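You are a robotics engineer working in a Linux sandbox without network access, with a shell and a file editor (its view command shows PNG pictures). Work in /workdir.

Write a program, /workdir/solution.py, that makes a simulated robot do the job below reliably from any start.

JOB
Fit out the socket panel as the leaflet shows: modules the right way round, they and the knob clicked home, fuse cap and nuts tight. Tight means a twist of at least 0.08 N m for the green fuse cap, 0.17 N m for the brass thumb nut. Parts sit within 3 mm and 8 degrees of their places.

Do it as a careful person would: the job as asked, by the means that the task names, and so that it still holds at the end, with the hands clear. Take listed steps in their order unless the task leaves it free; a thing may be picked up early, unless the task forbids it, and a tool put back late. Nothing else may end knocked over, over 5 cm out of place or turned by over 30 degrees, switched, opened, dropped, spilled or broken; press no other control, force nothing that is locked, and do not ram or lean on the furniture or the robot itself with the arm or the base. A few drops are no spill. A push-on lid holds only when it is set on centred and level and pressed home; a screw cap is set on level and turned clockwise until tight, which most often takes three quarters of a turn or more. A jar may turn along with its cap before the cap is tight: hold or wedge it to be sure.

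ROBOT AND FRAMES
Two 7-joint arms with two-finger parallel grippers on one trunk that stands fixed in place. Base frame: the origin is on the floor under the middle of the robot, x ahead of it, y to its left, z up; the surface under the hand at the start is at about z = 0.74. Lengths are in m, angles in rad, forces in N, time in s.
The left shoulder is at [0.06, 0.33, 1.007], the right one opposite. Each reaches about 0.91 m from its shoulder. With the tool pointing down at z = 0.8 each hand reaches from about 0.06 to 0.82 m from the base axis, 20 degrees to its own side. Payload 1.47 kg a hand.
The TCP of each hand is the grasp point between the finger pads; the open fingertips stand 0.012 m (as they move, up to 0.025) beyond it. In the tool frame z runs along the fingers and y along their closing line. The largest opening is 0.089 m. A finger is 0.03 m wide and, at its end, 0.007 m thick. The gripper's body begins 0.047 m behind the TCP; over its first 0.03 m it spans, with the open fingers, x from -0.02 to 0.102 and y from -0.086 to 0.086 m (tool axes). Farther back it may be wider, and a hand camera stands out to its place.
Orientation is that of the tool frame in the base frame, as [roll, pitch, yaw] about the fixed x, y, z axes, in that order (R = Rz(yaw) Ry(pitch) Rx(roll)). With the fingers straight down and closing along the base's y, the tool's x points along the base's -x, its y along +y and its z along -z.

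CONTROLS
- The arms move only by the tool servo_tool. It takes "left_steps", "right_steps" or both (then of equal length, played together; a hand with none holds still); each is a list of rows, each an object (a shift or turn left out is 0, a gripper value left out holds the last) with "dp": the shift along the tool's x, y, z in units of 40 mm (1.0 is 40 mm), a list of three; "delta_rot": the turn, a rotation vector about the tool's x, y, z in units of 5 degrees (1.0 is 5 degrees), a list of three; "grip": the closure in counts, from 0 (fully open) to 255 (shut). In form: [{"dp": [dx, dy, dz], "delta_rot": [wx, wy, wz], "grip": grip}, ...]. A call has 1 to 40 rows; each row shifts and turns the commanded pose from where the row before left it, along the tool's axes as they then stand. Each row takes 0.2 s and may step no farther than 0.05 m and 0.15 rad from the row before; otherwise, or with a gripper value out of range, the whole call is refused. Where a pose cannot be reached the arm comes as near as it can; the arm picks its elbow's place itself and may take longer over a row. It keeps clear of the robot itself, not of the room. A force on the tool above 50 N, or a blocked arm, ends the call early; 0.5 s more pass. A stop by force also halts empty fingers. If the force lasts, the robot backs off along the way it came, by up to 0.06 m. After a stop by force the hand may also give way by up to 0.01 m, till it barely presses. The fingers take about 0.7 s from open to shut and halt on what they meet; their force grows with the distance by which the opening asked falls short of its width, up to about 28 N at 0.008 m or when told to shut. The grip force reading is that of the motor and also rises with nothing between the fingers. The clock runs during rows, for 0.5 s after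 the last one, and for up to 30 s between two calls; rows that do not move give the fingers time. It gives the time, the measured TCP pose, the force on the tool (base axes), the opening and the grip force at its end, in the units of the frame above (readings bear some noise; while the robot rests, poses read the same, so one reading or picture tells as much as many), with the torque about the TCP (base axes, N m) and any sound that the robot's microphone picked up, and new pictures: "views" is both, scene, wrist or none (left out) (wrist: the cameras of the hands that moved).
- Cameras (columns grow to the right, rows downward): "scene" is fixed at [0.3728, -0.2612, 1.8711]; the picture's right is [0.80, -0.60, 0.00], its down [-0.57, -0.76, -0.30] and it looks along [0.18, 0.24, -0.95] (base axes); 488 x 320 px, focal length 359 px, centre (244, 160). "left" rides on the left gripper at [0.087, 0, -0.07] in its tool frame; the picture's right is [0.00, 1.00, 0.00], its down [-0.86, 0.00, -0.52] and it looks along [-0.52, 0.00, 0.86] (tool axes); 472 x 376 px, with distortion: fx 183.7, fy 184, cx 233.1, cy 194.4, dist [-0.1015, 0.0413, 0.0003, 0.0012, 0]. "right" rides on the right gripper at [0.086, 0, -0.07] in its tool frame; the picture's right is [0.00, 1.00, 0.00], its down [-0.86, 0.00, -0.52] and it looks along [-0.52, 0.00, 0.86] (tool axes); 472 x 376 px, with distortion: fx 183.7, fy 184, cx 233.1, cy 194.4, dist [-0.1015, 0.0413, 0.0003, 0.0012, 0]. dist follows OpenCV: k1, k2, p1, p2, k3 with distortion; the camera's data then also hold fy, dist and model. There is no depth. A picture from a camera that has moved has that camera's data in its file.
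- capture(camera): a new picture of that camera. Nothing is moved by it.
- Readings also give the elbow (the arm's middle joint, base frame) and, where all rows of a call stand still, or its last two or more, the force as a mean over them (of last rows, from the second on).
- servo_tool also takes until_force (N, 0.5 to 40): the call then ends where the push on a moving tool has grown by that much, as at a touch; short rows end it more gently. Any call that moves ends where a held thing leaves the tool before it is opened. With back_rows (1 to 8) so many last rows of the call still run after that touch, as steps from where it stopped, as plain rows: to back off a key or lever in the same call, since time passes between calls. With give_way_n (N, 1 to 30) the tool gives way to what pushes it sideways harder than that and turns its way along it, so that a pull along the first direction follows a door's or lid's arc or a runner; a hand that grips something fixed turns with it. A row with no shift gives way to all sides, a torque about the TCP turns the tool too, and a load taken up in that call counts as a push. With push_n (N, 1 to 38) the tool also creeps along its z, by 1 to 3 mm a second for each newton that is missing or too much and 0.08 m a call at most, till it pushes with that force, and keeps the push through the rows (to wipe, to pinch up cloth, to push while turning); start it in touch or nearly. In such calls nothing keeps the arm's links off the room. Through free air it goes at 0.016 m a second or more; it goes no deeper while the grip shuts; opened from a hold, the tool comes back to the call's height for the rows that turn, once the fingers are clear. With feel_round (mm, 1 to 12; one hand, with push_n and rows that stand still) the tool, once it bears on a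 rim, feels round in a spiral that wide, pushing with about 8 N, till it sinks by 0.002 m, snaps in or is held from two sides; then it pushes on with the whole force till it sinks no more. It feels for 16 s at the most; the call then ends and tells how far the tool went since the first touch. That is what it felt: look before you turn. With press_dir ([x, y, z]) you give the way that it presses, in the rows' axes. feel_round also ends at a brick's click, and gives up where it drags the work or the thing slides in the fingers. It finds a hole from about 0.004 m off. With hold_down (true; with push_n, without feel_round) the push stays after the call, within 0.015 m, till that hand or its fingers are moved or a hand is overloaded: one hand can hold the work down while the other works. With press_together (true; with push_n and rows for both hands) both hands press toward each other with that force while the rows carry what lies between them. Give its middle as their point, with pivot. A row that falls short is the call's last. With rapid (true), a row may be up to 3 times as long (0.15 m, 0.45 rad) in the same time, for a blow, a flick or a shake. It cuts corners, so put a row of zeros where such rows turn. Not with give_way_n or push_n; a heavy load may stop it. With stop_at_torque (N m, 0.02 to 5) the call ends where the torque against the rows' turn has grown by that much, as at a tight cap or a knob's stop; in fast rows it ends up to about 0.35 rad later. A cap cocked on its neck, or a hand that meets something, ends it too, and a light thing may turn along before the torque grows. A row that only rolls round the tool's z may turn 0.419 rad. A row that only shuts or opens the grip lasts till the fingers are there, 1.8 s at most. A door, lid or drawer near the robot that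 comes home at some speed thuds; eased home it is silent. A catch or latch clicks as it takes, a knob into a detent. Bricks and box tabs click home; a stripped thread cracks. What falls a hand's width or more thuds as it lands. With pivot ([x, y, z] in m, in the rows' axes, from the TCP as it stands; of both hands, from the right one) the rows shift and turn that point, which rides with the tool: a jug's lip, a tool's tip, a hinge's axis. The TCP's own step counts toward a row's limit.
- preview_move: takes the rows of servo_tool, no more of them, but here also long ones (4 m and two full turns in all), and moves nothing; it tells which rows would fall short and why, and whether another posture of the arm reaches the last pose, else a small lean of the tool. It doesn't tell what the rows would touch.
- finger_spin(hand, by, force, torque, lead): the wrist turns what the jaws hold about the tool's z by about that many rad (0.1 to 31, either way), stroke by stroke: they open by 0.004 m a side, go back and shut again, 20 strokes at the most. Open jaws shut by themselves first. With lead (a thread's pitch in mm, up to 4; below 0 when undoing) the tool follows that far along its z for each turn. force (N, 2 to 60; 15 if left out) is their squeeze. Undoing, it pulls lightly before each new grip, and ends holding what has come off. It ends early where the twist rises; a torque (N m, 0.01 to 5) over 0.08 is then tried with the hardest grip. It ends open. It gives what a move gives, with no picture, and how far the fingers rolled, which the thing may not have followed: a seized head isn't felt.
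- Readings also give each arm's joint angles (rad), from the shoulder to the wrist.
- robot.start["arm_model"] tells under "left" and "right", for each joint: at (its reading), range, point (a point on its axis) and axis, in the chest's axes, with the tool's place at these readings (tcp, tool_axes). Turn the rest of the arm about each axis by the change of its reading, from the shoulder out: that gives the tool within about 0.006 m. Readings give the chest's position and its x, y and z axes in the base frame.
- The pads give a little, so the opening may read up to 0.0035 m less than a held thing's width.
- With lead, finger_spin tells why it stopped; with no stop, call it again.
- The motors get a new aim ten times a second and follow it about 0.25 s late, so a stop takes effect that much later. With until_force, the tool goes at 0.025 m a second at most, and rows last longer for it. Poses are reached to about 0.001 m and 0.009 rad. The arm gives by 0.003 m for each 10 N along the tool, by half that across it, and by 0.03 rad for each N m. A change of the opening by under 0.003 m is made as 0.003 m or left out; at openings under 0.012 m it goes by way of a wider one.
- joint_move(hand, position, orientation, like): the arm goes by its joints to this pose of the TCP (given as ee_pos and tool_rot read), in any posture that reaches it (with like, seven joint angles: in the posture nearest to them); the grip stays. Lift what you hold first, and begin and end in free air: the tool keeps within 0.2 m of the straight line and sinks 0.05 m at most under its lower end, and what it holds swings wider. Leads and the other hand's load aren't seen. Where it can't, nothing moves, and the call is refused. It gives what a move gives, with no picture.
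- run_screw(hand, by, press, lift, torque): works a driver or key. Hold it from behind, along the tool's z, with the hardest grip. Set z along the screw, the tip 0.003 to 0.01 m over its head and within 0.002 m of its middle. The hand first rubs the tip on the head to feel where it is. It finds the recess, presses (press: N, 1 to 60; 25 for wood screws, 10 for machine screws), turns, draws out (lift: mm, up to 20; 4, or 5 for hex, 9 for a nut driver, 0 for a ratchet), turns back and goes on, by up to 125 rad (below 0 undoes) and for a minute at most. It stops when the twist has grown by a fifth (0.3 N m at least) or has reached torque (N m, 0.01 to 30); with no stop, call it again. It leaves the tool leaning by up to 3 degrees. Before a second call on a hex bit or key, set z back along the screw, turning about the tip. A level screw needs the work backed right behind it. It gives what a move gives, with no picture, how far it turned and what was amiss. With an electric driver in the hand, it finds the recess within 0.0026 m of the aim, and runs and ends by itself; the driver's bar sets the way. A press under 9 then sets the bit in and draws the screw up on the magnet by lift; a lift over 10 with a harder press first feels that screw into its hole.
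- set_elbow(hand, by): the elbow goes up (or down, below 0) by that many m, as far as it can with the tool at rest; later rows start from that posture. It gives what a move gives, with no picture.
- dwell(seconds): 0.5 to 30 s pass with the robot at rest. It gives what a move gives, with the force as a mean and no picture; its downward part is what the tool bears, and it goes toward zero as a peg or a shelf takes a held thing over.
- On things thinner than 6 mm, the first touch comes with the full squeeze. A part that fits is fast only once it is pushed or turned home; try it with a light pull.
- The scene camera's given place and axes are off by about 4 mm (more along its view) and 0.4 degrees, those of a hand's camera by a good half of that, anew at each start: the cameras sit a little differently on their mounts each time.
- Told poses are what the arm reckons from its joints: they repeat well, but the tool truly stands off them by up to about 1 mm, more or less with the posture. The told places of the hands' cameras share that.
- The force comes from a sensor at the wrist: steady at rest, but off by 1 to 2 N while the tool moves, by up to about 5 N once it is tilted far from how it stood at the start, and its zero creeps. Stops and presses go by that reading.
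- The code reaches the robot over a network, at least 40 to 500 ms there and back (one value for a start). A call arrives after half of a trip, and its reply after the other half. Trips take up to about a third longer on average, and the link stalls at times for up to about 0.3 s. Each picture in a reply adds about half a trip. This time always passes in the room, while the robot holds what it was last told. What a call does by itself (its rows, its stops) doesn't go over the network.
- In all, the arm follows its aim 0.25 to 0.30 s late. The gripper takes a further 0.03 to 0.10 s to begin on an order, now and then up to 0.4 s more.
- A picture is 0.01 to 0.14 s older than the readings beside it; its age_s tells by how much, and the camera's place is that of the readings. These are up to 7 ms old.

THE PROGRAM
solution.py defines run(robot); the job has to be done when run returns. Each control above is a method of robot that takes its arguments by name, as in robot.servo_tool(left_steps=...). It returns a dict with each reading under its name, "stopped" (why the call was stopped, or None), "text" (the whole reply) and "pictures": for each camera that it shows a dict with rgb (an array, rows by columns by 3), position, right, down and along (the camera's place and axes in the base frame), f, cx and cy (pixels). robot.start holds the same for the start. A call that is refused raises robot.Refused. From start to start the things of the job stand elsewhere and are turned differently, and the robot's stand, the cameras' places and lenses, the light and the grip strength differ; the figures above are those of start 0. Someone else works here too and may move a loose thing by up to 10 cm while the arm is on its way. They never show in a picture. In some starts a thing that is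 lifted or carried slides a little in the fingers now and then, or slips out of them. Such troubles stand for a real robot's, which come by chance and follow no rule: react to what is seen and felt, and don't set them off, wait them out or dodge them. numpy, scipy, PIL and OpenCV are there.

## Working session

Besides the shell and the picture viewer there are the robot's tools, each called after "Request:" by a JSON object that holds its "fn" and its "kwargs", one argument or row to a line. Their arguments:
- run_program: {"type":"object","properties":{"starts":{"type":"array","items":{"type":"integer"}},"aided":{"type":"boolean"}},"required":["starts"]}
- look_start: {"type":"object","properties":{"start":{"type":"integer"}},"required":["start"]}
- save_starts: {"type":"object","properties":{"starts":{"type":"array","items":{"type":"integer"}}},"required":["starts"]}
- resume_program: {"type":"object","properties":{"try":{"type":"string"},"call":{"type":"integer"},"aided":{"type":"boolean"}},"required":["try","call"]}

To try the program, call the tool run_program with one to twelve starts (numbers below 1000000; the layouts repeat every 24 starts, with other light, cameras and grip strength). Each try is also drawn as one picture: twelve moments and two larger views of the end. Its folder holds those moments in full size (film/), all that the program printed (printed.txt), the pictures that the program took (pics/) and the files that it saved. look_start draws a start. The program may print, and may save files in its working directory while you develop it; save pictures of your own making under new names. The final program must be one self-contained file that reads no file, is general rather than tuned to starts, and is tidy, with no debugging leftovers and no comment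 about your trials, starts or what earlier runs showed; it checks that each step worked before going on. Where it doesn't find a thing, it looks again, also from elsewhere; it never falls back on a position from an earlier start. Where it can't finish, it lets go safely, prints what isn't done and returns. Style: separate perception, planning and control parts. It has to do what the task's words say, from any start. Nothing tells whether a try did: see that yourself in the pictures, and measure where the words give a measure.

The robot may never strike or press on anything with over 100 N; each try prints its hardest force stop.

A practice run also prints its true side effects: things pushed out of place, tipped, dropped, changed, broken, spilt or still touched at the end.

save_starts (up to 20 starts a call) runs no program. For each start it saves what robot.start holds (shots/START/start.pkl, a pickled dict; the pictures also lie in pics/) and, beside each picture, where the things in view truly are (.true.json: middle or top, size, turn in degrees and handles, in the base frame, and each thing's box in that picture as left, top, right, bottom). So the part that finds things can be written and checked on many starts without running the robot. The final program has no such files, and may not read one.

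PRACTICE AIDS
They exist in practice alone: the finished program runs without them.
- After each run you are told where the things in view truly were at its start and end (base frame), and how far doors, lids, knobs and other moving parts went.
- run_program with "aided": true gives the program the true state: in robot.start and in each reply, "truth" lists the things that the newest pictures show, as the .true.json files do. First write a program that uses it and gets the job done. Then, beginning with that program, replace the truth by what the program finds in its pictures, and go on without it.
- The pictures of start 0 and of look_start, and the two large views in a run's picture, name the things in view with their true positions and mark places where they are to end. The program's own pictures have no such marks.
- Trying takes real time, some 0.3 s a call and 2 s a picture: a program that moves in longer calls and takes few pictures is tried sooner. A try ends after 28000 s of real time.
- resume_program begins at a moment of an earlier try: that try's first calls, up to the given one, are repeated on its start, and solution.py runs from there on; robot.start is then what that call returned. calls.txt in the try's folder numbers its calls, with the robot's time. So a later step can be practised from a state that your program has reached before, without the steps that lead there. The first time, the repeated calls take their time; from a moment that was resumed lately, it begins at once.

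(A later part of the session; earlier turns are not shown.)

```bash
cd /workdir && cat src/30_plan.py
```

```text
# ======================================================================================================
# Planning
# ======================================================================================================

SIDES = ("left", "right")
SHOULDERS = {"left": np.array([0.06, 0.33, 1.007]), "right": np.array([0.06, -0.33, 1.007])}
PARKING = {"left": np.array([0.33, 0.33, 1.0]), "right": np.array([0.33, -0.33, 1.0])}
RELAY_COST = 1.0  # the cost of putting a part down and taking it up again; all costs are in this unit
HOVER = 0.045


def hand_turn(yaw, lean):
    """The tool's axes with its camera on the side yaw and the fingers leaning by lean toward that side."""
    cy, sy, cl, sl = np.cos(yaw), np.sin(yaw), np.cos(lean), np.sin(lean)
    return np.array([[cy * cl, sy, cy * sl], [sy * cl, -cy, sy * sl], [sl, 0, -cl]])


def yaw_of(pose):
    return heading(pose.R[:, 1]) + np.pi / 2


def lean_of(pose):
    return angle_between(pose.R[:, 2], -EZ)


def lean_to_camera(pose):
    return float(np.arcsin(np.clip(pose.R[2, 0], -1, 1)))


def azimuth(side, point):
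    return heading(point - SHOULDERS[side])


def twist(side, pose):
    """About how far the last joint stands from the middle of its range."""
    return wrap(yaw_of(pose) - azimuth(side, pose.p))


def hand_pose(side, place, twisted, lean):
    return Pose(hand_turn(azimuth(side, place) + twisted, lean), place)


def strain(side, pose):
    """Near 0 for a pose that the arm takes with ease, over 1 for one at its limits."""
    wrist = pose.p - 0.247 * pose.R[:, 2]
    offset = wrist - SHOULDERS[side]
    along = offset @ pose.R[:, 2]
    across = np.sqrt(max(offset @ offset - along ** 2, 0))
    stretch, twisted = np.hypot(along, across - 0.076), abs(twist(side, pose))
    lean = lean_of(pose)
    from_other_hand = np.linalg.norm(wrist - PARKING[side] * (1, -1, 1))
    beyond = max(stretch - 0.627, 0.5 * (0.29 - across), 0.3 * (0.25 - offset[0]), 0.5 * (0.29 - from_other_hand),
                 0.1 * (twisted - 160 * DEG + 0.5 * lean), 0.1 * (lean - 14 * DEG - twisted) * (lean > 55 * DEG), 0)
    return (beyond / 0.012) ** 2 + 0.1 * (twisted / np.pi) ** 2 + 0.05 * (stretch / 0.63) ** 6 + max(0.4 - across, 0)


class Room:
    """The heights that a hand has to keep above while it deals with one part, and the poses that have failed."""

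    def __init__(self, bench, without=None, failed=()):
        self.failed = list(failed)
        known, clutter = bench.heights(without), bench.clutter.copy()
        for part in bench.loose:
            cv2.fillConvexPoly(clutter, MAP.outline(part.centre + (part.corners - part.centre) * 1.8), TABLE_Z, shift=4)
        self.panel, self.rack = bench.panel, bench.rack
        self.tight = self._widened(np.maximum(known, clutter), 2 * MM)
        self.roomy = self._widened(self.tight, 6 * MM)
        self.wide = self._widened(self.roomy, 6 * MM)
        self._plates = [part for part in bench.loose if part.kind in PLATES]
        self._space = None

    @staticmethod
    def _widened(heights, by):
        size = 2 * round(by / MAP.cell) + 1
        return cv2.dilate(heights, cv2.getStructuringElement(cv2.MORPH_ELLIPSE, (size, size)))

    @staticmethod
    def depth(heights, points):
        """How far the points reach under the heights; below 0 where they are clear."""
        return float((heights[MAP.index(points)] - points[:, 2]).max())

    def effort(self, side, pose):
        """The strain of coming down to the pose, and more where a pose like it has failed."""
        failures = sum(np.linalg.norm(other.p - pose.p) < 0.03
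                       and np.linalg.norm(turn_vector(other.R.T @ pose.R)) < 20 * DEG for other in self.failed)
        return max(strain(side, pose), strain(side, pose.shifted(HOVER * EZ))) + 0.6 * failures

    def crowding(self, pose, opening, load=None):
        """Near 0 where the hand and the points of its load are well clear, over 1 where they would touch."""
        fingers, body = pose(finger_points(opening)), pose(HAND_BODY)
        touching = max(self.depth(self.tight, fingers), self.depth(self.roomy, body) + 2 * MM)
        if load is not None:
            touching = max(touching, self.depth(self.tight, pose(load)) - 1.5 * MM)
        near = max(self.depth(self.roomy, fingers), self.depth(self.wide, body) + 10 * MM)
        return 2 * np.sqrt(max(touching, 0) / MM) + 0.3 * np.clip(near / (5 * MM), 0, 1)

    def headroom(self, pose, opening, load=None):
        """How much higher the hand has to be to travel safely."""
        points = np.vstack([finger_points(opening), HAND_BODY] + ([] if load is None else [load]))
        points = pose(points)
        return max(self.depth(self.roomy, points), TABLE_Z + 0.026 - points[:, 2].min()) + 0.018

    def space(self, points):
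        """How far the bench is bare around the points."""
        if self._space is None:
            self._space = ndimage.distance_transform_edt(self.tight < TABLE_Z + MM) * MAP.cell
        return self._space[MAP.index(points)]

    def free_spots(self):
        """Places on the bench in front of the panel that both arms reach, with their costs, best first."""
        spots = [np.array([self.panel.p[0] - back, y, TABLE_Z])
                 for back in (0.13, 0.16, 0.19, 0.22) for y in np.arange(-0.16, 0.161, 0.04)]
        costs = [(max(0.075 - self.space(spot), 0) / 0.03) ** 2
                 + np.linalg.norm(spot - (self.panel.p[0] - 0.16, 0, TABLE_Z)) for spot in spots]
        return sorted(zip(costs, spots), key=lambda entry: entry[0])

    def peril(self, points):
        """How bad it would be to drop a small part at the points: 0 on the bare bench, most by the loose plates."""
        peril = np.clip(1.5 - self.space(points) / 0.03, 0, 1)
        for plate in self._plates:
            peril += 3 * (np.abs(plate.pose.inverse()(points)) < plate.kind.size / 2 + 0.045)[..., :2].all(axis=-1)
        return peril


class Chain:
    """The joints of an arm, as the robot describes them at its start."""

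    def __init__(self, start, side, tool):
        model = start["arm_model"][side]
        chest = Pose(np.transpose(start["chest axes"]), start["chest position"])
        self.side, self.tool = side, tool
        self.points, self.axes = chest(model["point"]), unit(model["axis"]) @ chest.R.T
        self.zero = np.array(model["at"])
        self.low, self.high = np.transpose(model["range"]) + [[0.12], [-0.12]]
        self.low[5] = -35 * DEG  # bent back any farther, the hand comes near the forearm

    def follow(self, joints):
        """The tool's pose at these joint angles, and its rates of shift and turn with each of them."""
        link, points, axes = Pose(), [], []
        for point, axis, angle in zip(self.points, self.axes, joints - self.zero):
            points.append(link(point))
            axes.append(link.R @ axis)
            link = link * Pose().turned(turn(angle * axis), point)
        tool = link * self.tool
        return tool, np.hstack([np.cross(axes, tool.p - np.array(points)), axes]).T

    def settle(self, pose, joints, wanted, weights, weight_of_axes=100):
        """The joint angles for the pose that lie nearest to the wanted ones, and how badly they do."""
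        scale = np.repeat([300, weight_of_axes], 3)

        def misfit(q):
            tool = self.follow(q)[0]
            return np.r_[scale * np.r_[tool.p - pose.p, turn_vector(tool.R @ pose.R.T)], weights * (q - wanted)]

        found = least_squares(misfit, np.clip(joints, self.low, self.high), bounds=(self.low, self.high),
                              jac=lambda q: np.vstack([scale[:, None] * self.follow(q)[1], np.diag(weights)]),
                              ftol=1e-4, max_nfev=60)
        return found.x, found.cost

    def nearest_posture(self, pose, joints, loosely=False):
        """The joint angles for the pose that lie nearest to these; if loosely, the tool's axes may give a little."""
        return self.settle(pose, joints, joints, np.full(7, 0.3), 1 if loosely else 100)[0]

    def posture(self, pose, near=None):
        """The joint angles for the pose with the elbow straight up and the wrist's joints far from their ends."""
        sense = -self.axes[0, 2]
        guess = np.array([-sense * azimuth(self.side, pose.p), 0.5, 0, 1.8, 0, 1, sense * twist(self.side, pose)])
        guesses = [guess + bend * np.eye(7)[4] for bend in (0, -1.2, 1.2)] if near is None else [near]
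        weights = np.array([0.01, 0.01, 1, 0.01, 0.35, 0.01, 0.12])
        return min((self.settle(pose, q, np.zeros(7), weights) for q in guesses), key=lambda found: found[1])[0]


def shortfall(chain, first, last, room, opening, load):
    """How much higher a swing from the first posture to the last would have to be."""
    change = np.abs(last - first)
    steps = np.linspace(first, last, int(change.max() / (6 * DEG) + change[:4].max() / (3 * DEG)) + 2)
    return max(0.0, *(room.headroom(chain.follow(q)[0], opening, load) for q in steps))


def plan_route(chain, joints, start, goal, room, opening, load=None):
    """A way from start to goal, or None: how far to rise first, and the poses and postures to swing through then.

    The last of these poses lies straight over the goal.
    """
    heights = np.array([0, 0.012, 0.025, 0.04, 0.06, 0.09, 0.13])
    final = chain.posture(goal)
    firsts = [chain.nearest_posture(start.shifted(h * EZ), joints) for h in heights]
    lasts = [chain.posture(goal.shifted(h * EZ), final) for h in heights]
    best = np.inf, None
    for i, j in sorted(np.ndindex(len(heights), len(heights)), key=lambda ij: heights[list(ij)].sum()):
        if heights[i] + heights[j] >= best[0]:
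            break
        cost = heights[i] + heights[j] + 50 * shortfall(chain, firsts[i], lasts[j], room, opening, load)
        if cost < best[0]:
            best = cost, (heights[i], [(goal.shifted(heights[j] * EZ), lasts[j])])
    if best[0] > 0.3:
        middle = Pose(hand_turn(0, 0), (0.47, 0.5 * SHOULDERS[chain.side][1], 1.0))
        over = chain.posture(middle)
        cost = 0.3 + 50 * sum(shortfall(chain, end, over, room, opening, load) for end in (firsts[-2], lasts[-2]))
        if cost < best[0]:
            best = cost, (heights[-2], [(middle, over), (goal.shifted(heights[-2] * EZ), lasts[-2])])
    return best[1] if best[0] < 1 else None


def plan_track(side, start, goal, room, opening):
    """The corners of the track between the tool's poses on which a small part is least in peril."""
    def passable(place):
        gone, left = (np.linalg.norm(place - pose.p) for pose in (start, goal))
        pose = hand_pose(side, place, np.interp(gone, (0, gone + left), twists), max(lean_to_camera(start), 0))
        return strain(side, pose) < 0.6 and room.headroom(pose, opening) < 0.05

    twists = twist(side, start), twist(side, goal)
    places = filter(passable, Grid(0.04, (0.36, -0.7)).at_height(TABLE_Z + 0.08).reshape(-1, 3))
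    places = np.array([start.p, goal.p, *places]) * (1, 1, 0)
    lengths = np.linalg.norm(places - places[:, None], axis=2) + MM
    costs, (a, b) = 30 * lengths, np.nonzero(lengths < 0.095)
    costs[a, b] = lengths[a, b] * (1 + 6 * room.peril(np.linspace(places[a], places[b], 7)).mean(axis=0))
    onward, track = dijkstra(costs, indices=1, return_predecessors=True)[1], [0]
    while track[-1] != 1:
        track.append(onward[track[-1]])
    return places[track]


def stages(chain, first, last, track):
    """Yields poses and postures, a short way apart, between two postures at the ends of the track."""
    covered = np.r_[0, np.linalg.norm(np.diff(track, axis=0)[:, :2], axis=1).cumsum()]
    turning = np.abs(last - first)[4:] / np.array([25, 25, 60]) / DEG
    for share in np.linspace(0, 1, int(max(covered[-1] / 0.08, *turning)) + 2)[1:-1]:
        place = np.r_[[np.interp(share * covered[-1], covered, values) for values in np.transpose(track)[:2]], TABLE_Z]
        posture = first + share * (last - first)
        swung = chain.follow(posture)[0]
        yield Pose(turn((azimuth(chain.side, place) - azimuth(chain.side, swung.p)) * EZ) @ swung.R, place), posture


def plan_carry(chain, joints, start, goal, room, opening, load):
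    """Like plan_route, for a hand with a load: a low way in short stages, which the arm takes gently.

    A load that is to be tipped is tipped only where it has arrived.
    """
    side, small = chain.side, np.ptp(load, axis=0).max() < 0.1
    tipped = abs(lean_to_camera(goal) - lean_to_camera(start)) > 45 * DEG
    arrival = hand_pose(side, goal.p, twist(side, goal), 0) if tipped else goal
    track = plan_track(side, start, arrival, room, opening) if small else [start.p, goal.p]
    there, final = chain.posture(arrival), chain.posture(goal)
    tipping = [(arrival, there), *stages(chain, there, final, [goal.p])] if tipped else []
    poses, postures = zip((start, joints), *stages(chain, joints, there, track), *tipping, (goal, final))
    on_the_way = [0 < k < len(poses) - 1 for k in range(len(poses))]
    lifts = [max(room.headroom(pose, opening, load) + MM, 0) for pose in poses]
    for _ in range(4):
        poses = [pose.shifted(lift * EZ) for pose, lift in zip(poses, lifts)]
        if any(pose.p[2] > TABLE_Z + 0.2 for pose in poses):
            break
        postures = list(map(chain.nearest_posture, poses, postures, on_the_way))
        poses[1:-1] = [chain.follow(posture)[0] for posture in postures[1:-1]]
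        missing = [shortfall(chain, a, b, room, opening, load) for a, b in zip(postures, postures[1:])]
        if max(missing) < 2 * MM:
            return poses[0].p[2] - start.p[2], list(zip(poses, postures))[1:]
        lifts = np.maximum([0] + missing, missing + [0])
    return plan_route(chain, joints, start, goal, room, opening, load)


def plan_look(point, direction, distance, camera, room, heights):
    """An arm and a pose from which its camera sees the point over the heights, about from the direction."""
    options = []
    for yaw in np.arange(24) * 15 * DEG:
        for lean in np.array([-15, 0, 15, 30, 45, 60]) * DEG:
            R = hand_turn(yaw, lean)
            for aim in (-0.35, 0, 0.2):
                sight = R @ camera.R @ unit((0, aim, 1))
                hidden = room.depth(heights, point - 5 * MM * EZ - np.outer(np.arange(0.01, 0.09, 0.004), sight))
                miss = 3 * angle_between(-sight, direction) ** 2 + 0.2 * abs(aim) + np.clip(hidden / 0.01, 0, 1.5)
                for farther in (1, 1.25, 1.6) if miss < 4 else ():
                    pose = Pose(R, point - sight * distance * farther - R @ camera.p)
                    options += [(miss + farther + strain(side, pose), side, pose) for side in SIDES]
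    best = np.inf, None, None
    for cost, side, pose in sorted(options, key=lambda option: option[0]):
        if cost >= best[0]:
            break
        cost += 100 * max(room.headroom(pose, FULL_OPENING), 0)
        if cost < best[0]:
            best = cost, side, pose
    return best[1:]


def plan_touch(point, room):
    """An arm and a pose in which its shut fingertips stand on the point."""
    poses = [Pose(hand_turn(yaw, 0), point + fingertip(0) * EZ) for yaw in np.arange(24) * 15 * DEG]
    return min(((side, pose) for side in SIDES for pose in poses),
               key=lambda option: room.effort(*option) + room.crowding(option[1].shifted(5 * MM * EZ), 0))


@dataclass(eq=False)
class Grasp:
    """A way to take a part; hold is the tool's pose in the part's frame."""
    side: str
    hold: Pose
    width: float
    opening: float
    cost: float
    askew: bool = False


@dataclass(eq=False)
class Move:
    """A grasp and the pose that the part is to be brought to: in its seat, on the bench, or None for anywhere."""
    grasp: Grasp
    end: Pose
    cost: float
    seats: bool


def pinch(middle, yaw, lean, low, contact, width):
    """The tool's pose with the pads on a part at the height contact and their lowest corner at low."""
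    R, slope, depth = hand_turn(yaw, lean), max(np.tan(abs(lean)), 1e-6), contact - low
    cover = min(depth / slope, 30 * MM / np.cos(lean) - depth * slope) - depth * slope
    way = 1 if lean >= 0 else -1
    corner = np.r_[middle[:2] - way * cover / 2 * np.array([np.cos(yaw), np.sin(yaw)]), low]
    return Pose(R, corner - R @ (-way * 15 * MM, 0, fingertip(width)))


def pinches(part, leans, grip_height, slides, askew):
    """Yields tool poses on the part, each with the width between the pads, a cost and whether it is askew."""
    kind, corners = part.kind, part.pose(part.kind.body.corners)
    foot, top = corners[:, 2].min(), corners[:, 2].max()
    low = foot + grip_height if grip_height else max(foot + (0.1 if kind is FUSE else 1.5) * MM, top - 20 * MM)
    on_its_side = kind.round and abs(part.pose.R[2, 2]) < 0.5
    contact = part.centre[2] if on_its_side else low + 0.65 * (top - low)
    base = heading(part.pose.R[:, 2] if abs(part.pose.R[2, 2]) < 0.5 else part.pose.R[:, 0])
    for step in range(24):
        yaw, off = base + step * 15 * DEG, min(step % 6, -step % 6) if on_its_side or not kind.round else 0
        ahead, across = hand_turn(yaw, 0).T[:2]
        span = (part.corners - part.centre) @ across
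        width = np.ptp(span)
        awkward = width > (2 * kind.size[0] if kind is FUSE else np.ptp(corners @ across) + MM)
        if (askew or not off) and width < 0.07:
            for lean in leans:
                for slide in slides:
                    middle = part.centre + slide * ahead + (span.min() + width / 2) * across
                    cost = 0.6 * lean ** 2 + 10 * abs(slide) + 0.3 * awkward + (0.5 + 0.15 * off if off else 0)
                    yield pinch(middle, yaw, lean, low, contact, width), width, cost, bool(off)


def rib_pinches(plate):
    """Tool poses on the rib between the two middle windows of the wide plate."""
    for yaw in heading(plate.pose.R[:, 0]) + np.array([0, np.pi]):
        for lean in np.array([0, 10, 20, 30]) * DEG:
            pose = pinch(plate.centre, yaw, lean, plate.pose.p[2] + MM, plate.centre[2] + 2 * MM, 13 * MM)
            yield pose, 13 * MM, 0.6 * lean ** 2, False


def rate_grasps(part, candidates, room):
    """The candidates as grasps of either arm, best first."""
    grasps, back = [], part.pose.inverse()
    for pose, width, cost, askew in candidates:
        efforts = {side: room.effort(side, pose) for side in SIDES}
        if min(efforts.values()) > 4:
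            continue
        closed = room.crowding(pose, width)
        crowding, opening = min((max(closed, room.crowding(pose, width + 2 * gap)) + extra, width + 2 * gap)
                                for gap, extra in ((7 * MM, 0), (4.5 * MM, 0.1), (2.5 * MM, 0.35)))
        grasps += [Grasp(side, back * pose, width, opening, cost + crowding + efforts[side], askew) for side in SIDES]
    return sorted(grasps, key=lambda grasp: grasp.cost)


def plan_seating(part, seat, room):
    """The best move that takes the part straight to its seat, or None."""
    kind, target = part.kind, room.panel * seat.pose
    if part.upright:
        leans = {FUSE: (0, 10, 20, 30, 40), NARROW_PLATE: (0, 8, 15), WIDE_PLATE: (0, 8, 15)}.get(kind, (0,))
        slides = (0, -12, 12) if kind in PLATES else (0,) if kind.round else (0, -5, 5)
        candidates = pinches(part, np.array(leans) * DEG, kind.grip_height * MM,
                             np.array(slides) * MM, False)
    elif kind is FUSE:
        candidates = pinches(part, np.array([60, 66, 72]) * DEG, 0, [-11 * MM], False)
    else:
        return None
    ends = [target * level_pose(0, 0, 0, yaw) for yaw in np.arange(24 if kind.round else 1) * 15 * DEG]
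    best = None
    for grasp in rate_grasps(part, candidates, room):
        if best and grasp.cost >= best.cost:
            break
        for end in ends:
            pose = end * grasp.hold
            cost = grasp.cost + room.effort(grasp.side, pose)
            if lean_of(pose) < 70 * DEG and (best is None or cost < best.cost):
                cost += room.crowding(pose, grasp.width + 6 * MM)
                if best is None or cost < best.cost:
                    best = Move(grasp, end, cost, True)
    return best


def plan_setting_down(kind, grasp, lean, room, count):
    """Costs and poses, best first, in which the hand can set its part down while it leans by lean."""
    load, options, spots = grasp.hold.inverse()(kind.skin), [], room.free_spots()[:count]
    if kind in PLATES and room.rack and not grasp.askew:
        spots.append((-0.3, room.rack((-4 * MM, 0, RACK.high[2]))))
    for spot_cost, spot in spots:
        for yaw in heading(room.panel.R[:, 0]) + np.arange(24) * 15 * DEG:
            R = hand_turn(yaw, lean) @ grasp.hold.R.T
            if kind in PLATES and R[:, 1] @ room.panel.R[:, 1] < 0.985:
                continue
            end = resting(kind, R, spot, spot[2])
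            pose = end * grasp.hold
            cost = spot_cost + room.effort(grasp.side, pose)
            if cost < 3:
                options.append((cost + room.crowding(pose, grasp.width + 10 * MM, load), end))
    return sorted(options, key=lambda option: option[0])


def fetching_grasps(part, room):
    """The grasps for moving the part as it lies; one that lies close by something is taken by the pads' edges."""
    def rated(leans, slides, grip_height=0.0):
        candidates = pinches(part, np.array(leans) * DEG, grip_height, np.array(slides) * MM, part.kind not in PLATES)
        return rate_grasps(part, candidates, room)

    if part.kind is WIDE_PLATE:
        return rate_grasps(part, rib_pinches(part), room)
    if part.kind is NARROW_PLATE:
        return rated((15, 25, 35), (0, -20, 20), MM)
    grasps = rated(range(0, 51, 10), (0, -5, 5))
    if grasps and grasps[0].cost > 0.8:
        grasps += rated((0, 15, 30), (-8, 8, -11, 11, -13.5, 13.5))
    return sorted(grasps, key=lambda grasp: grasp.cost)


def standing_up_grasps(part, room):
    """The grasps in which a quarter turn about the closing line, camera upward, brings the part's top nearer to up."""
    def suits(pose, width, *_):
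        top, camera_side = part.pose.R[:, 2], turn(yaw_of(pose) * EZ)[:, 0]
        over_bench = (pose(finger_points(width)) @ camera_side).min() - (part.corners @ camera_side).min()
        return over_bench > 2.5 * MM and (top @ camera_side > 0.9 or top[2] < -0.9)

    candidates = pinches(part, np.array([-25, -18]) * DEG, 1.5 * MM, np.arange(0, 14, 2.6) * MM, False)
    return rate_grasps(part, [candidate for candidate in candidates if suits(*candidate)], room)


def plan_rescue(part, room):
    """The move that takes a perched part as well as it can be got at, or None."""
    kind, height = part.kind, np.ptp(part.corners[:, 2])
    candidates = [(*rib[:3], True) for rib in rib_pinches(part)] if kind is WIDE_PLATE and part.upright else []
    for share in (0, 0.3, 0.5, 0.7):
        candidates += [(pose, width + 3 * MM, cost + share, True) for pose, width, cost, _ in pinches(
            part, np.array([0, 15, 30]) * DEG, share * height, np.array([0, -6, 6]) * MM, kind not in PLATES)]
    return next((Move(grasp, None, grasp.cost, False) for grasp in rate_grasps(part, candidates, room)), None)


def cost_to_go(part, seat, room):
    """About what it will cost to bring the part to its seat."""
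    move = plan_seating(part, seat, room)
    costs = [move.cost if move else np.inf]
    if not part.upright and part.kind is not FUSE:
        relays = 2 if part.pose.R[2, 2] < -0.9 else 1
        costs += [relays * RELAY_COST + grasp.cost for grasp in standing_up_grasps(part, room)[:1]]
    return min(costs + [6.0])


def plan_move(part, seat, room):
    """The next move for the part: to its seat, or to the bench in front of the panel on the way there."""
    if part.perched:
        return plan_rescue(part, room)
    best = plan_seating(part, seat, room)
    if best and (best.cost < RELAY_COST or (part.kind is FUSE and part.upright)):
        return best
    kind = part.kind
    ways = [(grasp, 0) for grasp in fetching_grasps(part, room)[:3]]
    if not part.upright and kind is not FUSE:
        ways = [(grasp, np.pi / 2) for grasp in standing_up_grasps(part, room)[:3]] + ways
    at_present = cost_to_go(part, seat, room)
    for grasp, tip in ways:
        lean = lean_to_camera(part.pose * grasp.hold) + tip
        least = grasp.cost + RELAY_COST + (0 if tip or part.upright or kind is FUSE else RELAY_COST)
        for cost, end in plan_setting_down(kind, grasp, lean, room, 12 if tip or kind in PLATES else 5)[:20]:
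            if best and least + cost > best.cost - 0.45:
                break
            afterwards = cost_to_go(Part(kind, end), seat, room)
            cost += grasp.cost + RELAY_COST + afterwards
            if (tip or afterwards < at_present - 0.2) and (best is None or cost < best.cost):
                best = Move(grasp, end, cost, False)
    return best
```

```bash
cd /workdir && cat src/29_bench.py src/40_control.py
```

```text
# The free part of the bench top, in the panel's frame: a wall bounds it on the right.
BENCH_LOW, BENCH_HIGH = np.array([-0.32, -0.595]), np.array([0.48, 0.95])
MAP = Grid(2 * MM, (0.1, -0.85), (1.15, 1.15))


class Bench:
    """What is known of the bench: the panel with what is fitted to it, the loose parts, and the rest."""

    def __init__(self, panel):
        self.panel = panel
        self.fitted, self.loose, self.fixtures = [], [], []
        self.rack, self.fuse_in_stand = None, True
        far, left, _ = np.moveaxis(panel.inverse()(MAP.at_height(TABLE_Z)), -1, 0)
        self.on_bench = far > BENCH_LOW[0]
        self.leaflet_area = (far > 0.27) & (np.abs(left) < 0.31)
        out_of_sight = (left > 0.72) & (far > -0.04)
        self.walls = np.select([left < BENCH_LOW[1], out_of_sight], [2.0, 1.0], TABLE_Z)
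        self._set_clutter(TABLE_Z + 0.06 + 0.05 * (left > 0.45))

    def _set_clutter(self, heights):
        """The leaflet leans back, so behind its foot the clutter rises as a ramp."""
        behind = np.logical_or.accumulate(self.leaflet_area & (heights > TABLE_Z + MM), axis=0)
        ramp = TABLE_Z + 0.01 + 2.7 * MAP.cell * behind.cumsum(axis=0)
        self.clutter = np.where(behind, ramp, np.where(self.on_bench, heights, TABLE_Z)).astype(np.float32)

    def assembly(self):
        """The shapes of the panel and of what is fitted to it, with their poses in the panel's frame."""
        return [(PANEL, Pose()), (PANEL_FITTINGS, Pose())] + [(kind.shape, pose) for kind, pose in self.fitted]

    def shapes(self, without=None):
        return ([(shape, self.panel * pose) for shape, pose in self.assembly()] + self.fixtures
                + [(part.kind.shape, part.pose) for part in self.loose if part is not without])

    def heights(self, without=None):
        """The height of all known things over each cell of the map."""
        heights = self.walls.astype(np.float32)
        tops = [pose(solid.corners) for shape, pose in self.shapes(without) for solid in shape.solids]
        for corners in sorted(tops, key=lambda c: c[:, 2].max()):
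            cv2.fillConvexPoly(heights, MAP.outline(corners), float(corners[:, 2].max()), shift=4)
        return heights

    def view_of(self, part, view):
        """The view, knowing of the things that stand between its camera and the part."""
        around = part.centre + (part.pose(part.kind.skin) - part.centre) * (1.6, 1.6, 1)
        return view.behind([(shape, pose) for shape, pose in self.shapes(part) if shape is not RACK and any(
            solid.hides(pose.inverse()(around), pose.inverse()(view.eye)).any() for solid in shape.solids)])

    def of_kind(self, kind):
        return [part for part in self.loose if part.kind is kind]

    def sees_fuse_in_stand(self, views):
        for stand in self.of_kind(FUSE_STAND):
            pose = stand.pose * FUSE_IN_STAND
            near = [view.behind([(FUSE_STAND.body, stand.pose)]) for view in best_views(pose(FUSE.shape.high), views)]
            self.fuse_in_stand = slide_search(FUSE.body, pose, near, MM, MM)[0] > 0.26
        return self.fuse_in_stand

    def _grid(self, cell):
        """A grid over the free part of the bench, and the heights of the known things on it."""
        grid = Grid(cell, self.panel.p[:2] + BENCH_LOW, self.panel.p[:2] + BENCH_HIGH)
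        return grid, self.heights()[MAP.index(grid.xy)]

    def _is_new(self, part):
        """Whether the part is not one of the known ones, nor inside one; a thick part may lie in a plate's window."""
        thickness = part.kind.size.min()
        for other in self.loose + [Part(kind, self.panel * pose) for kind, pose in self.fitted]:
            if other.kind is part.kind and np.linalg.norm(other.centre - part.centre) < 22 * MM:
                return False
            outside = (other.kind.solids[0].planes @ np.r_[other.pose.inverse()(part.centre), 1]).max()
            if outside < 0.3 * thickness and not (other.kind in PLATES and thickness > other.kind.size[2]):
                return False
        return True

    def find_parts(self, wanted, views, near, radius):
        """Adds what the views show of the wanted parts within radius of near; tells whether they show any.

        wanted maps each kind to its number.
        """
        def possible(places):
            far, left, _ = np.moveaxis(self.panel.inverse()(places), -1, 0)
            cells, off_leaflet = MAP.index(places), (far < 0.3) | (np.abs(left) > 0.2)
            low = self.clutter[cells] < TABLE_Z + np.where(left < 0.52, 0.115, MM)  # other kits stand to the left
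            free = np.where(self.leaflet_area[cells], off_leaflet, low)
            return free & (np.linalg.norm((places - near)[..., :2], axis=-1) < radius)

        (grid, heights), found, known = self._grid(2.5 * MM), [], len(self.loose)
        for kind, count in wanted.items():
            if kind in PLATES:
                others = [known for known in self.shapes() if any(known[0] is plate.shape for plate in PLATES)]
                found.append(find_plate(kind, views, (TABLE_Z + RACK.high[2], TABLE_Z), others))
            elif kind is FUSE:
                fine, tops = self._grid(1.5 * MM)
                bare = np.maximum(tops, self.clutter[MAP.index(fine.xy)]) < TABLE_Z + MM
                bare &= possible(fine.at_height(TABLE_Z))
                found += [finder(views, fine, self.shapes(), bare) for finder in (find_lying_fuse, find_standing_fuse)]
            else:
                places = [place for place in sightings(kind, views, grid, TABLE_Z)
                          if heights[grid.index(place)] < place[2] and possible(place)]
                found += [examine(kind, place, views, TABLE_Z) for place in places[:14 + 5 * count]]
        for part in sorted((part for part in found if part), key=lambda part: -part.match):
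            if part.match > FAIR_MATCH and self._is_new(part) and len(self.of_kind(part.kind)) < wanted[part.kind]:
                if not part.sure:
                    orient(part)
                if part.match > GOOD_MATCH or (part.sure and part.kind.marks):
                    self.loose.append(part)
        return len(self.loose) > known

    def perches(self, kind, views, near):
        """Parts of the kind as they seem to lie on or beside the known things about the point near, best first."""
        grid, heights = self._grid(2 * MM)
        beside = ndimage.maximum_filter(heights, round(0.05 / grid.cell))
        tiles = (np.indices(grid.shape) % 6 == 0).all(axis=0) & (beside > TABLE_Z + MM) & (beside < 1)
        floors = heights, ndimage.maximum_filter(heights, round(kind.size.min() / grid.cell))
        places = np.unique(np.vstack([np.dstack([grid.xy, floor])[tiles] for floor in floors]), axis=0)
        masks = {view: cv2.GaussianBlur(np.float32(likeness(kind, view.colours())), (0, 0), 2) for view in views}
        shares = blend(places + 0.7 * kind.size.min() * EZ, views, lambda view, pixels: sample(masks[view], pixels))
        ranks = np.minimum(shares, 0.3) - 1.5 * np.linalg.norm((places - near)[:, :2], axis=1)
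        places = [places[k] for k in np.argsort(-ranks) if shares[k] > 0.08][:60]
        found = [examine(kind, place + 0.5 * kind.size.min() * EZ, views, place[2]) for place in places]
        best = []
        for part in sorted((part for part in found if part), key=lambda part: -part.match):
            if self._is_new(part) and all(np.linalg.norm(part.centre - other.centre) > 0.025 for other in best):
                best.append(part)
        return best

    def find_perched(self, guess, views):
        """Adds the part that close views show perched about where the guess is; tells whether they do."""
        part = examine_perched(guess.kind, guess.centre, [self.view_of(guess, view) for view in views])
        if part.match > 0.28 and self._is_new(part):
            self.loose.append(part)
        return part in self.loose

    def find_surroundings(self, views):
        """Places the rack under the narrow plate and maps whatever else stands on the bench."""
        for plate in self.of_kind(NARROW_PLATE):
            self.rack = level_pose(*plate.pose.p[:2], TABLE_Z, heading(plate.pose.R[:, 0]))
            self.fixtures.append((RACK, self.rack))
        coarse = Grid(4 * MM, MAP.low, MAP.xy[-1, -1] + MM)
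        heights = ndimage.grey_opening(clutter_heights(views, self.shapes(), coarse), size=3)
        self._set_clutter(heights[coarse.index(MAP.xy)])

    def locate_panel(self, view, near, radius):
        """The panel's pose as one close view shows it around a point, which is given in the panel's frame."""
        shape = Shape.joined(self.assembly()[:1] + self.assembly()[2:], near, radius)
        return fit_pose(shape, self.panel, [view], level_spread(1.5 * MM, 0.3 * DEG))


# ======================================================================================================
# Control
# ======================================================================================================

STILL = {"dp": [0, 0, 0]}


class Mishap(Exception):
    """Something has not gone as planned; the step may be tried again."""


class Arm:
    """One arm. aim is the pose that it has been asked for, pose the one that it reads."""

    def __init__(self, robot, side):
        self.robot, self.side = robot, side
        self.mount, self.camera = np.zeros(6), None
        self.parked, self.heard = False, ""
        self._read(robot.start)
        self.aim = self.pose
        self.chain = Chain(robot.start, side, self.pose)
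        self.start_view = self._view(robot.start)

    def _read(self, reply):
        angles, place = reply[self.side + "_tool_rot"], reply[self.side + "_ee_pos"]
        self.pose = Pose(Rotation.from_euler("xyz", angles).as_matrix(), place)
        self.joints = np.array(reply[self.side + "_joint angles"])
        self.opening = reply[self.side + "_gripper_width"]
        self.heard += " " + str(reply.get("heard", ""))
        self.stopped = reply["stopped"]
        self.parked = False
        if self.stopped:
            self.aim = self.pose

    def _view(self, reply):
        view = View(reply["pictures"][self.side], self.mount, self.pose, self.opening)
        self.camera = self.pose.inverse() * view.pose
        return view

    def _stop(self):
        return Mishap(f"the {self.side} arm was {self.stopped.split(';')[0]}")

    def look(self):
        return self._view(self.robot.capture(camera=self.side))

    def rows(self, rows, **options):
        """Plays the rows; tells whether they ran to their end."""
        for first in range(0, len(rows), 40):
            self._read(self.robot.servo_tool(**{self.side + "_steps": rows[first:first + 40]}, **options))
            if self.stopped:
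                return False
        return True

    def _straight(self, goal, step=0.04):
        """The rows that take the aim straight to the goal."""
        change, self.aim = self.aim.inverse() * goal, goal
        turning = turn_vector(change.R)
        count = int(max(np.linalg.norm(change.p) / step, np.linalg.norm(turning) / 0.13)) + 1
        return [{"dp": (turn(-k * turning / count) @ change.p / count / 0.04).tolist(),
                 "delta_rot": (turning / count / (5 * DEG)).tolist()} for k in range(count)]

    def _rolling(self, angle, step=0.4):
        """The rows that roll the aim about the tool's z."""
        self.aim, count = self.aim * Pose(turn(angle * EZ)), int(abs(angle) / step) + 1
        return [{"delta_rot": [0, 0, angle / count / (5 * DEG)]}] * count

    def go(self, goal, step=0.04, rest=0, **options):
        """Moves straight to the goal; tells whether it came there without a stop."""
        return self.rows(self._straight(goal, step) + [STILL] * rest, **options)

    def move(self, goal, **options):
        if not self.go(goal, **options):
            raise self._stop()

    def rise(self, by=HOVER):
        self.move(self.aim.shifted(by * EZ), step=0.02)

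    def _joint_move(self, pose, joints, splits=2):
        """One move by the joints; where the robot refuses it, it is made in two halves."""
        try:
            self.aim = pose
            self._read(self.robot.joint_move(hand=self.side, position=pose.p.tolist(), like=joints.tolist(),
                                             orientation=Rotation.from_matrix(pose.R).as_euler("xyz").tolist()))
        except self.robot.Refused as refusal:
            self.aim = self.pose
            if not splits:
                raise Mishap(f"the {self.side} arm refused a move: {refusal}") from None
            halfway = (self.joints + joints) / 2
            self._joint_move(self.chain.follow(halfway)[0], halfway, splits - 1)
            if not self.stopped:
                self._joint_move(pose, joints, splits - 1)

    def swing(self, goal, joints):
        """Goes to the goal by the joints, to end in this posture. If something is in the way, it goes back."""
        before = self.pose, self.joints
        self._joint_move(goal, joints)
        if self.stopped:
            stop = self._stop()
            if "left the tool" not in self.stopped:
                self._joint_move(*before)
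            raise stop

    def trim(self, goal, shift=1.3 * MM, angle=0.7 * DEG, tries=2):
        """Takes out what the arm stands off the goal."""
        def off_by(most_shift, most_angle):
            return (np.linalg.norm((self.pose.p - goal.p) * (1, 1, 0.5)) > most_shift
                    or np.linalg.norm(turn_vector(self.pose.R.T @ goal.R)) > most_angle)

        for _ in range(tries):
            if off_by(shift, angle):
                self.aim = self.pose
                self.move(goal, rest=1)
        if off_by(4 * MM, 3 * DEG):
            self.aim = self.pose
            raise Mishap(f"the {self.side} arm falls short of its goal")

    def feel_down(self, goal, force=4, step=4 * MM):
        """Goes to the goal unless it touches something first; tells whether it did touch."""
        if self.go(goal, step=step, until_force=force):
            return False
        if "force" not in self.stopped:
            raise self._stop()
        return True

    def _push(self, seconds, **options):
        down = self.pose.R.T @ -EZ
        self.rows([STILL] * round(seconds / 0.2), press_dir=down.round(4).tolist(), **options)
        self.aim = self.pose

    def feel_in(self, force, radius):
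        """Feels round on a rim until the held part sinks in."""
        self._push(1, push_n=force, feel_round=radius)
        if not self.stopped:
            self.ease_off()

    def press(self, force, seconds):
        """Presses down, giving way to all sides."""
        self._push(seconds, push_n=force, give_way_n=min(force, 2))

    def ease_off(self):
        self.press(1, 1.6)

    def set_opening(self, opening):
        self.rows([{"grip": closure(opening)}])

    def reach_round(self, goal, opening, lift):
        """Opens the fingers and rolls them, lifted, to the goal; tells whether they came there."""
        back = twist(self.side, self.aim) - twist(self.side, goal)
        rows = [{"grip": closure(opening)}] + self._straight(goal.shifted(lift * EZ) * Pose(turn(-back * EZ)))
        return self.rows(rows + [STILL] + self._rolling(back) + self._straight(goal) + [STILL])

    def wring(self, angle, sink, step, torque):
        """Shuts the fingers and rolls them clockwise; gives how far, and whether the twist has risen to torque.

        Both are done in one call, so that the twist counts from its reading with the fingers open.
        """
        before = twist(self.side, self.pose)
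        rows = [{"grip": closure(0)}] + self._straight(self.aim.shifted(-sink * EZ)) + self._rolling(angle, step)
        self.rows(rows, stop_at_torque=torque)
        return before - twist(self.side, self.pose), "torque" in (self.stopped or "")


def closure(opening):
    return int(np.clip(round(255 * (1 - opening / FULL_OPENING)), 0, 255))
```

```bash
cd /workdir && cat st.py && ls runs | tail -20 && ls runs/029_start33 | head -50 && cat ed.py && cat dev.py
```

```text
from dbg import *
import sol,glob,io,zlib,re
G=vars(sol);NAMED={k:v for k,v in G.items() if isinstance(v,(Kind,Shape))};NAMED.update({'seat%d'%i:s for i,s in enumerate(LEAFLET)});NAMED['standbody']=FUSE_STAND.body
KINDS={k.name:k for k in list(PARTS)+[FUSE]}
class U(pickle.Unpickler):
    def persistent_load(s,k): return None if k in('robot','view') else G[k[6:]] if k.startswith('class:') else NAMED[k]
def job_at(run,call):
    fs=sorted(glob.glob(f'runs/{run}/state*.bin'),key=lambda f:int(f.split('_')[-1][:-4]));f=[f for f in fs if int(f.split('_')[-1][:-4])<=call][-1]
    return U(io.BytesIO(zlib.decompress(open(f,'rb').read()))).load()
def bench_at(run,call,x):
    b=job_at(run,call).bench;b.loose=[Part(KINDS[n],Pose(R,p),sure=True) for n,R,p in x['loose']];return b
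def drops(run):
    L=open(f'runs/{run}/log.txt').read().split('\n')
    for i,l in enumerate(L):
        m=re.search(r'^\[(\d+) .*DROPPED (.*) at \[(.*)\]',l)
        if m:
            ids=[int(re.search(r' view (\d+)',q).group(1)) for q in L[i:i+60] if ' view ' in q][:3]
            X=[load(run,'v%03d'%k) for k in ids];b=bench_at(run,int(m.group(1)),X[0])
            yield int(m.group(1)),KINDS[m.group(2)],b,b.panel(np.array(m.group(3).split(),float)*MM),[mkview(x,x['mount']) for x in X],X[-1]['truth'],ids
def terr(part,truth):
    c=part.pose(part.kind.shape.centre);t=min(truth,key=lambda t:np.linalg.norm(t['centre']-c));return '%s %s tilt%d'%(t['name'][:12],((c-t['centre'])*1000).round(),t['tilt'])
027_start20
027_start24
027_start25
027_start26
027_start27
027_start28
027_start29
027_start30
027_start31
028_start26
028_start27
028_start31
029_start24
029_start27
029_start31
029_start32
029_start33
029_start34
029_start35
029_start36
calls.txt
film
film.png
log.txt
pics
printed.txt
solution.py
state00_34.bin
state01_57.bin
state02_79.bin
state03_98.bin
state04_135.bin
state05_160.bin
state06_184.bin
state07_249.bin
state08_273.bin
state09_298.bin
state10_360.bin
state11_382.bin
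state12_427.bin
state13_448.bin
state14_481.bin
state15_503.bin
state16_539.bin
state17_587.bin
state18_667.bin
state19_757.bin
v000.pkl
v001.pkl
v002.pkl
v003.pkl
v004.pkl
v005.pkl
v006.pkl
v007.pkl
v008.pkl
v009.pkl
v010.pkl
v011.pkl
v012.pkl
v013.pkl
v014.pkl
v015.pkl
v016.pkl
v017.pkl
v018.pkl
v019.pkl
v020.pkl
v021.pkl
v022.pkl
def sub(f,a,b,n=1):
    f='src/'+f if not f.startswith(('src','dev')) else f
    s=open(f).read();assert s.count(a)>=1,(f,a);open(f,'w').write(s.replace(a,b,n))
def cut(f,a,b,new):
    f='src/'+f if not f.startswith(('src','dev')) else f
    s=open(f).read();i=s.index(a);j=s.index(b,i) if b else len(s);open(f,'w').write(s[:i]+new+s[j:])


# ---------------- development hooks ----------------
DEV=dict(go_on=True)
import time as _time, pickle as _pickle, traceback as _tb, builtins as _bi
np.set_printoptions(precision=1,suppress=True,linewidth=200)
_L=open('log.txt','w');_S=dict(n=0,clock=0,truth=[],views=0,t0=_time.time(),elbow=9,job=None)
def log(*a): _bi.print('[%d %.0fs]'%(_S['n'],_S['clock']),*a,file=_L,flush=True)
def print(*a):
    log('PRINT',*a)
    if not a[0].startswith('Trying'): _bi.print('[%d]'%_S['n'],*a)
    else: _S['retries']=_S.get('retries',0)+1
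def fp(q): return '(%.1f %.1f %.1f tw%.0f ln%.0f)'%(*(q.p*1000),yaw_of(q)/DEG,np.arcsin(np.clip(q.R[2,0],-1,1))/DEG)
def dp(a,b): return 'd%s r%s'%((a.p-b.p)*1000,(turn_vector(a.R@b.R.T)/DEG).round(2).tolist())
class _Robot:
    def __init__(s,r): s._r=r;s.start=r.start;s.Refused=r.Refused
    def __getattr__(s,name):
        def call(**k):
            try: o=getattr(s._r,name)(**k)
            except s.Refused as e:
                log('REFUSED',name,e,np.degrees(k.get('like',[])).round());raise
            if name=='joint_move' and np.abs(np.array(o[k['hand']+'_joint angles'])-k['like']).max()>.15: log('POSTURE-DIFF',np.degrees(k['like']).round())
            _S['n']+=1;_S['clock']=o.get('clock',_S['clock'])
            if o.get('truth'): _S['truth']=o['truth']
            if 'right_elbow' in o and o['right_elbow'][0]>.12: _S['elbow']=min(_S['elbow'],o['right_elbow'][1])
            side=k.get('hand') or k.get('camera') or ('left' if 'left_steps' in k else 'right')
            ex=[l for l in o['text'].split('\n') if l and not l.startswith(('left_','right_','chest','clock','left joints','right joints','hardest','stops so far'))];ex=[l.split('; the commanded')[0].replace('the force on the tool changed by as much as was asked','TOUCH').replace('it sank and bears again, or is held from two sides','SANK').replace('tool went since the first touch','went') for l in ex]
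            if name!='capture':
                log('   ',name[:5],side[0],len(k.get(side+'_steps',[])),{a:b for a,b in k.items() if 'steps' not in a and a not in('hand','like','orientation','position')} or '','p',np.array(o[side+'_ee_pos'])*1000,'F',np.array(o[side+'_ft_force']),*(['Tz',o[side+'_ft_torque'][2],'G',o[side+'_grip_force']] if 'stop_at_torque' in k else []),'w%.1f'%(o[side+'_gripper_width']*1000),'q',np.round(np.degrees(o[side+'_joint angles'])).astype(int),ex or '')
            return o
        return call
def _wrap(owner,name,after=None,before=None):
    f=owner[name] if isinstance(owner,dict) else getattr(owner,name)
    def g(*a,**k):
        c=before(*a,**k) if before else None
        r=f(*a,**k)
        if after: after(r,c,*a,**k)
        return r
    if isinstance(owner,dict): owner[name]=g
    else: setattr(owner,name,g)
def _true(c):
    T=[t for t in _S['truth'] if np.linalg.norm(np.array(t['centre'])-c)<.02]
    if not T: return ''
    t=min(T,key=lambda t:np.linalg.norm(np.array(t['centre'])-c));return 'TRUE-err %s yaw %s tilt %s foot %s'%((c-t['centre'])*1000,t['yaw'],t['tilt'],t['foot_top_z'][0])
def _save(r,c,arm):
    r.id=_S['views'];_S['views']+=1;job=_S['job'];log('  view',r.id,arm.side)
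    _pickle.dump(dict(pic=dict(rgb=r.image.astype(np.uint8),position=r.told.p,right=r.told.R[:,0],down=r.told.R[:,1],along=r.told.R[:,2],f=r.focal[0],fy=r.focal[1],cx=r.middle[0]+.5,cy=r.middle[1]+.5,dist=r.dist),p=r.tool.p,R=r.tool.R,w=arm.opening,mount=arm.mount,cam=arm.side,truth=_S['truth'],
        panel=job.bench and (job.bench.panel.R,job.bench.panel.p),loose=job.bench and [(p.kind.name,p.pose.R,p.pose.p) for p in job.bench.loose],done=len(job.done)),open('v%03d.pkl'%r.id,'wb'))
_wrap(Arm,'look',_save)
_wrap(Job,'__init__',lambda r,c,s,robot:_S.update(job=s))
_wrap(Job,'fill',before=lambda s,seat:log('=====',seat,'real %.0f'%(_time.time()-_S['t0'])))
_wrap(Job,'survey',lambda r,c,s:log('SURVEY',s.bench.panel.p*1000,[(a.mount[:3]*1000,a.mount[3:]/DEG) for a in s.arms.values()],len(s.bench.loose),[(p.kind.name,'%.2f'%p.match+('' if p.sure else 'u')+('' if p.upright else 'L'),int(p.centre[0]*100),int(p.centre[1]*100)) for p in s.bench.loose]))
_wrap(Job,'search',lambda r,c,s,kind,near=None:log('SEARCHED',kind.name,s.bench.fuse_in_stand if kind is FUSE else '',[('%.2f'%p.match,'P'*p.perched,p.centre*1000,_true(p.pose(kind.shape.centre))) for p in s.bench.of_kind(kind)]))
G=globals()
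_wrap(Bench,'perches',lambda r,c,s,kind,views,near:log('PERCHES',[('%.2f'%p.match,(p.centre*1000).round()) for p in r[:4]]))
_wrap(G,'examine_perched',lambda r,c,kind,place,views:log('PERCHED %.2f'%r.match,r.centre*1000,'tilt %.0f'%(angle_between(r.pose.R[:,2],EZ)/DEG),_true(r.pose(kind.shape.centre))))
_wrap(G,'plan_move',lambda m,c,part,*a:m and log('PLAN',m.grasp.side,fp(part.pose*m.grasp.hold),'w%.0f/%.0f'%(m.grasp.width*1000,m.grasp.opening*1000),'askew' if m.grasp.askew else '','->',m.end and fp(m.end*m.grasp.hold),'SEATS' if m.seats else 'relay','%.2f'%m.cost))
_wrap(G,'find_again',lambda r,c,part,view,*a:log('AGAIN',r,'%.2f/%.2f'%(edge_match(part.kind.body,part.pose,[view]),colour_match(part.kind,part.pose,[view])),dp(part.pose,c),_true(part.pose(part.kind.shape.centre))),lambda part,view,*a:part.pose)
_wrap(G,'orient',lambda r,c,part:_S['job'].bench and part in _S['job'].bench.loose and log('ORIENT',part.sure,part.pose.R[:,2],part.pose.R[:,0]))
_wrap(G,'find_held',lambda r,c,kind,e,view:log('HELD %.2f'%edge_match(kind.shape,r,[view]),'tool d',view.tool.R.T@(r(kind.body.centre)-e(kind.body.centre))*1000,'r',view.tool.R.T@turn_vector(r.R@e.R.T)/DEG,_true(r(kind.shape.centre))))
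_wrap(Bench,'locate_panel',lambda r,c,s,view,near,*a:log('PANEL',(r(near)-s.panel(near))*1000,'%.2f'%(turn_vector(r.R@s.panel.R.T)[2]/DEG)))
_wrap(Arm,'trim',lambda r,c,s,goal,*a,**k:log('TRIM',c,'->',dp(s.pose,goal)),lambda s,goal,*a,**k:dp(s.pose,goal))
_wrap(Job,'stroke',lambda r,c,s,part,grasp,seat,turned,*a:log('STROKE %.2f +%.2f'%(turned,r[0]),r[1]))
_wrap(Job,'offer',lambda r,c,s,part,grasp,*a:log('OFFERED',dp(s.arms[grasp.side].pose,r)))
import io as _io,zlib as _z,base64 as _b64
_NAMED={k:v for k,v in G.items() if isinstance(v,(Kind,Shape))};_NAMED.update({'seat%d'%i:s for i,s in enumerate(LEAFLET)});_NAMED['standbody']=FUSE_STAND.body
_IDS={id(v):k for k,v in _NAMED.items()}
class _P(_pickle.Pickler):
    def persistent_id(s,o):
        if id(o) in _IDS: return _IDS[id(o)]
        if isinstance(o,_Robot): return 'robot'
        if isinstance(o,View): return 'view'
        if isinstance(o,type) and G.get(o.__name__) is o: return 'class:'+o.__name__
class _U(_pickle.Unpickler):
    def persistent_load(s,k): return s.robot if k=='robot' else None if k=='view' else G[k[6:]] if k.startswith('class:') else _NAMED[k]
def _keep(job):
    f=_io.BytesIO();_P(f,2).dump(job);open('state%02d_%d.bin'%(len(job.done),_S['n']),'wb').write(_z.compress(f.getvalue()))
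_fill=Job.fill
def _fill2(s,seat):
    if seat in s.done: return
    try: _keep(s)
    except Exception as e: log('keep failed',repr(e))
    try: _fill(s,seat)
    except GivenUp as e:
        if not DEV.get('go_on'): raise
        print('SKIP',e);_S['skips']=_S.get('skips',0)+1
        if _S['skips']>1: raise
        try: s.recover([])
        except Exception as e: print('recover failed',e)
Job.fill=_fill2
_run=run
def _resume(blob,n):
    def init(s,robot):
        u=_U(_io.BytesIO(_z.decompress(_b64.b64decode(blob))));u.robot=robot;s.__dict__.update(u.load().__dict__);_S.update(job=s,n=n)
        for p in s.bench.loose: p.views=[]
        s.random=np.random.default_rng(0)
    Job.__init__=init;Job.survey=lambda s:None
def run(robot):
    try: _run(_Robot(robot))
    except Exception: print(_tb.format_exc()[-900:])
    _bi.print('done',len(_S['job'].done),'calls',_S['n'],'views',_S['views'],'clock',_S['clock'],'real %.0f'%(_time.time()-_S['t0']),'elbow y',_S['elbow'],'retries',_S.get('retries'))
```

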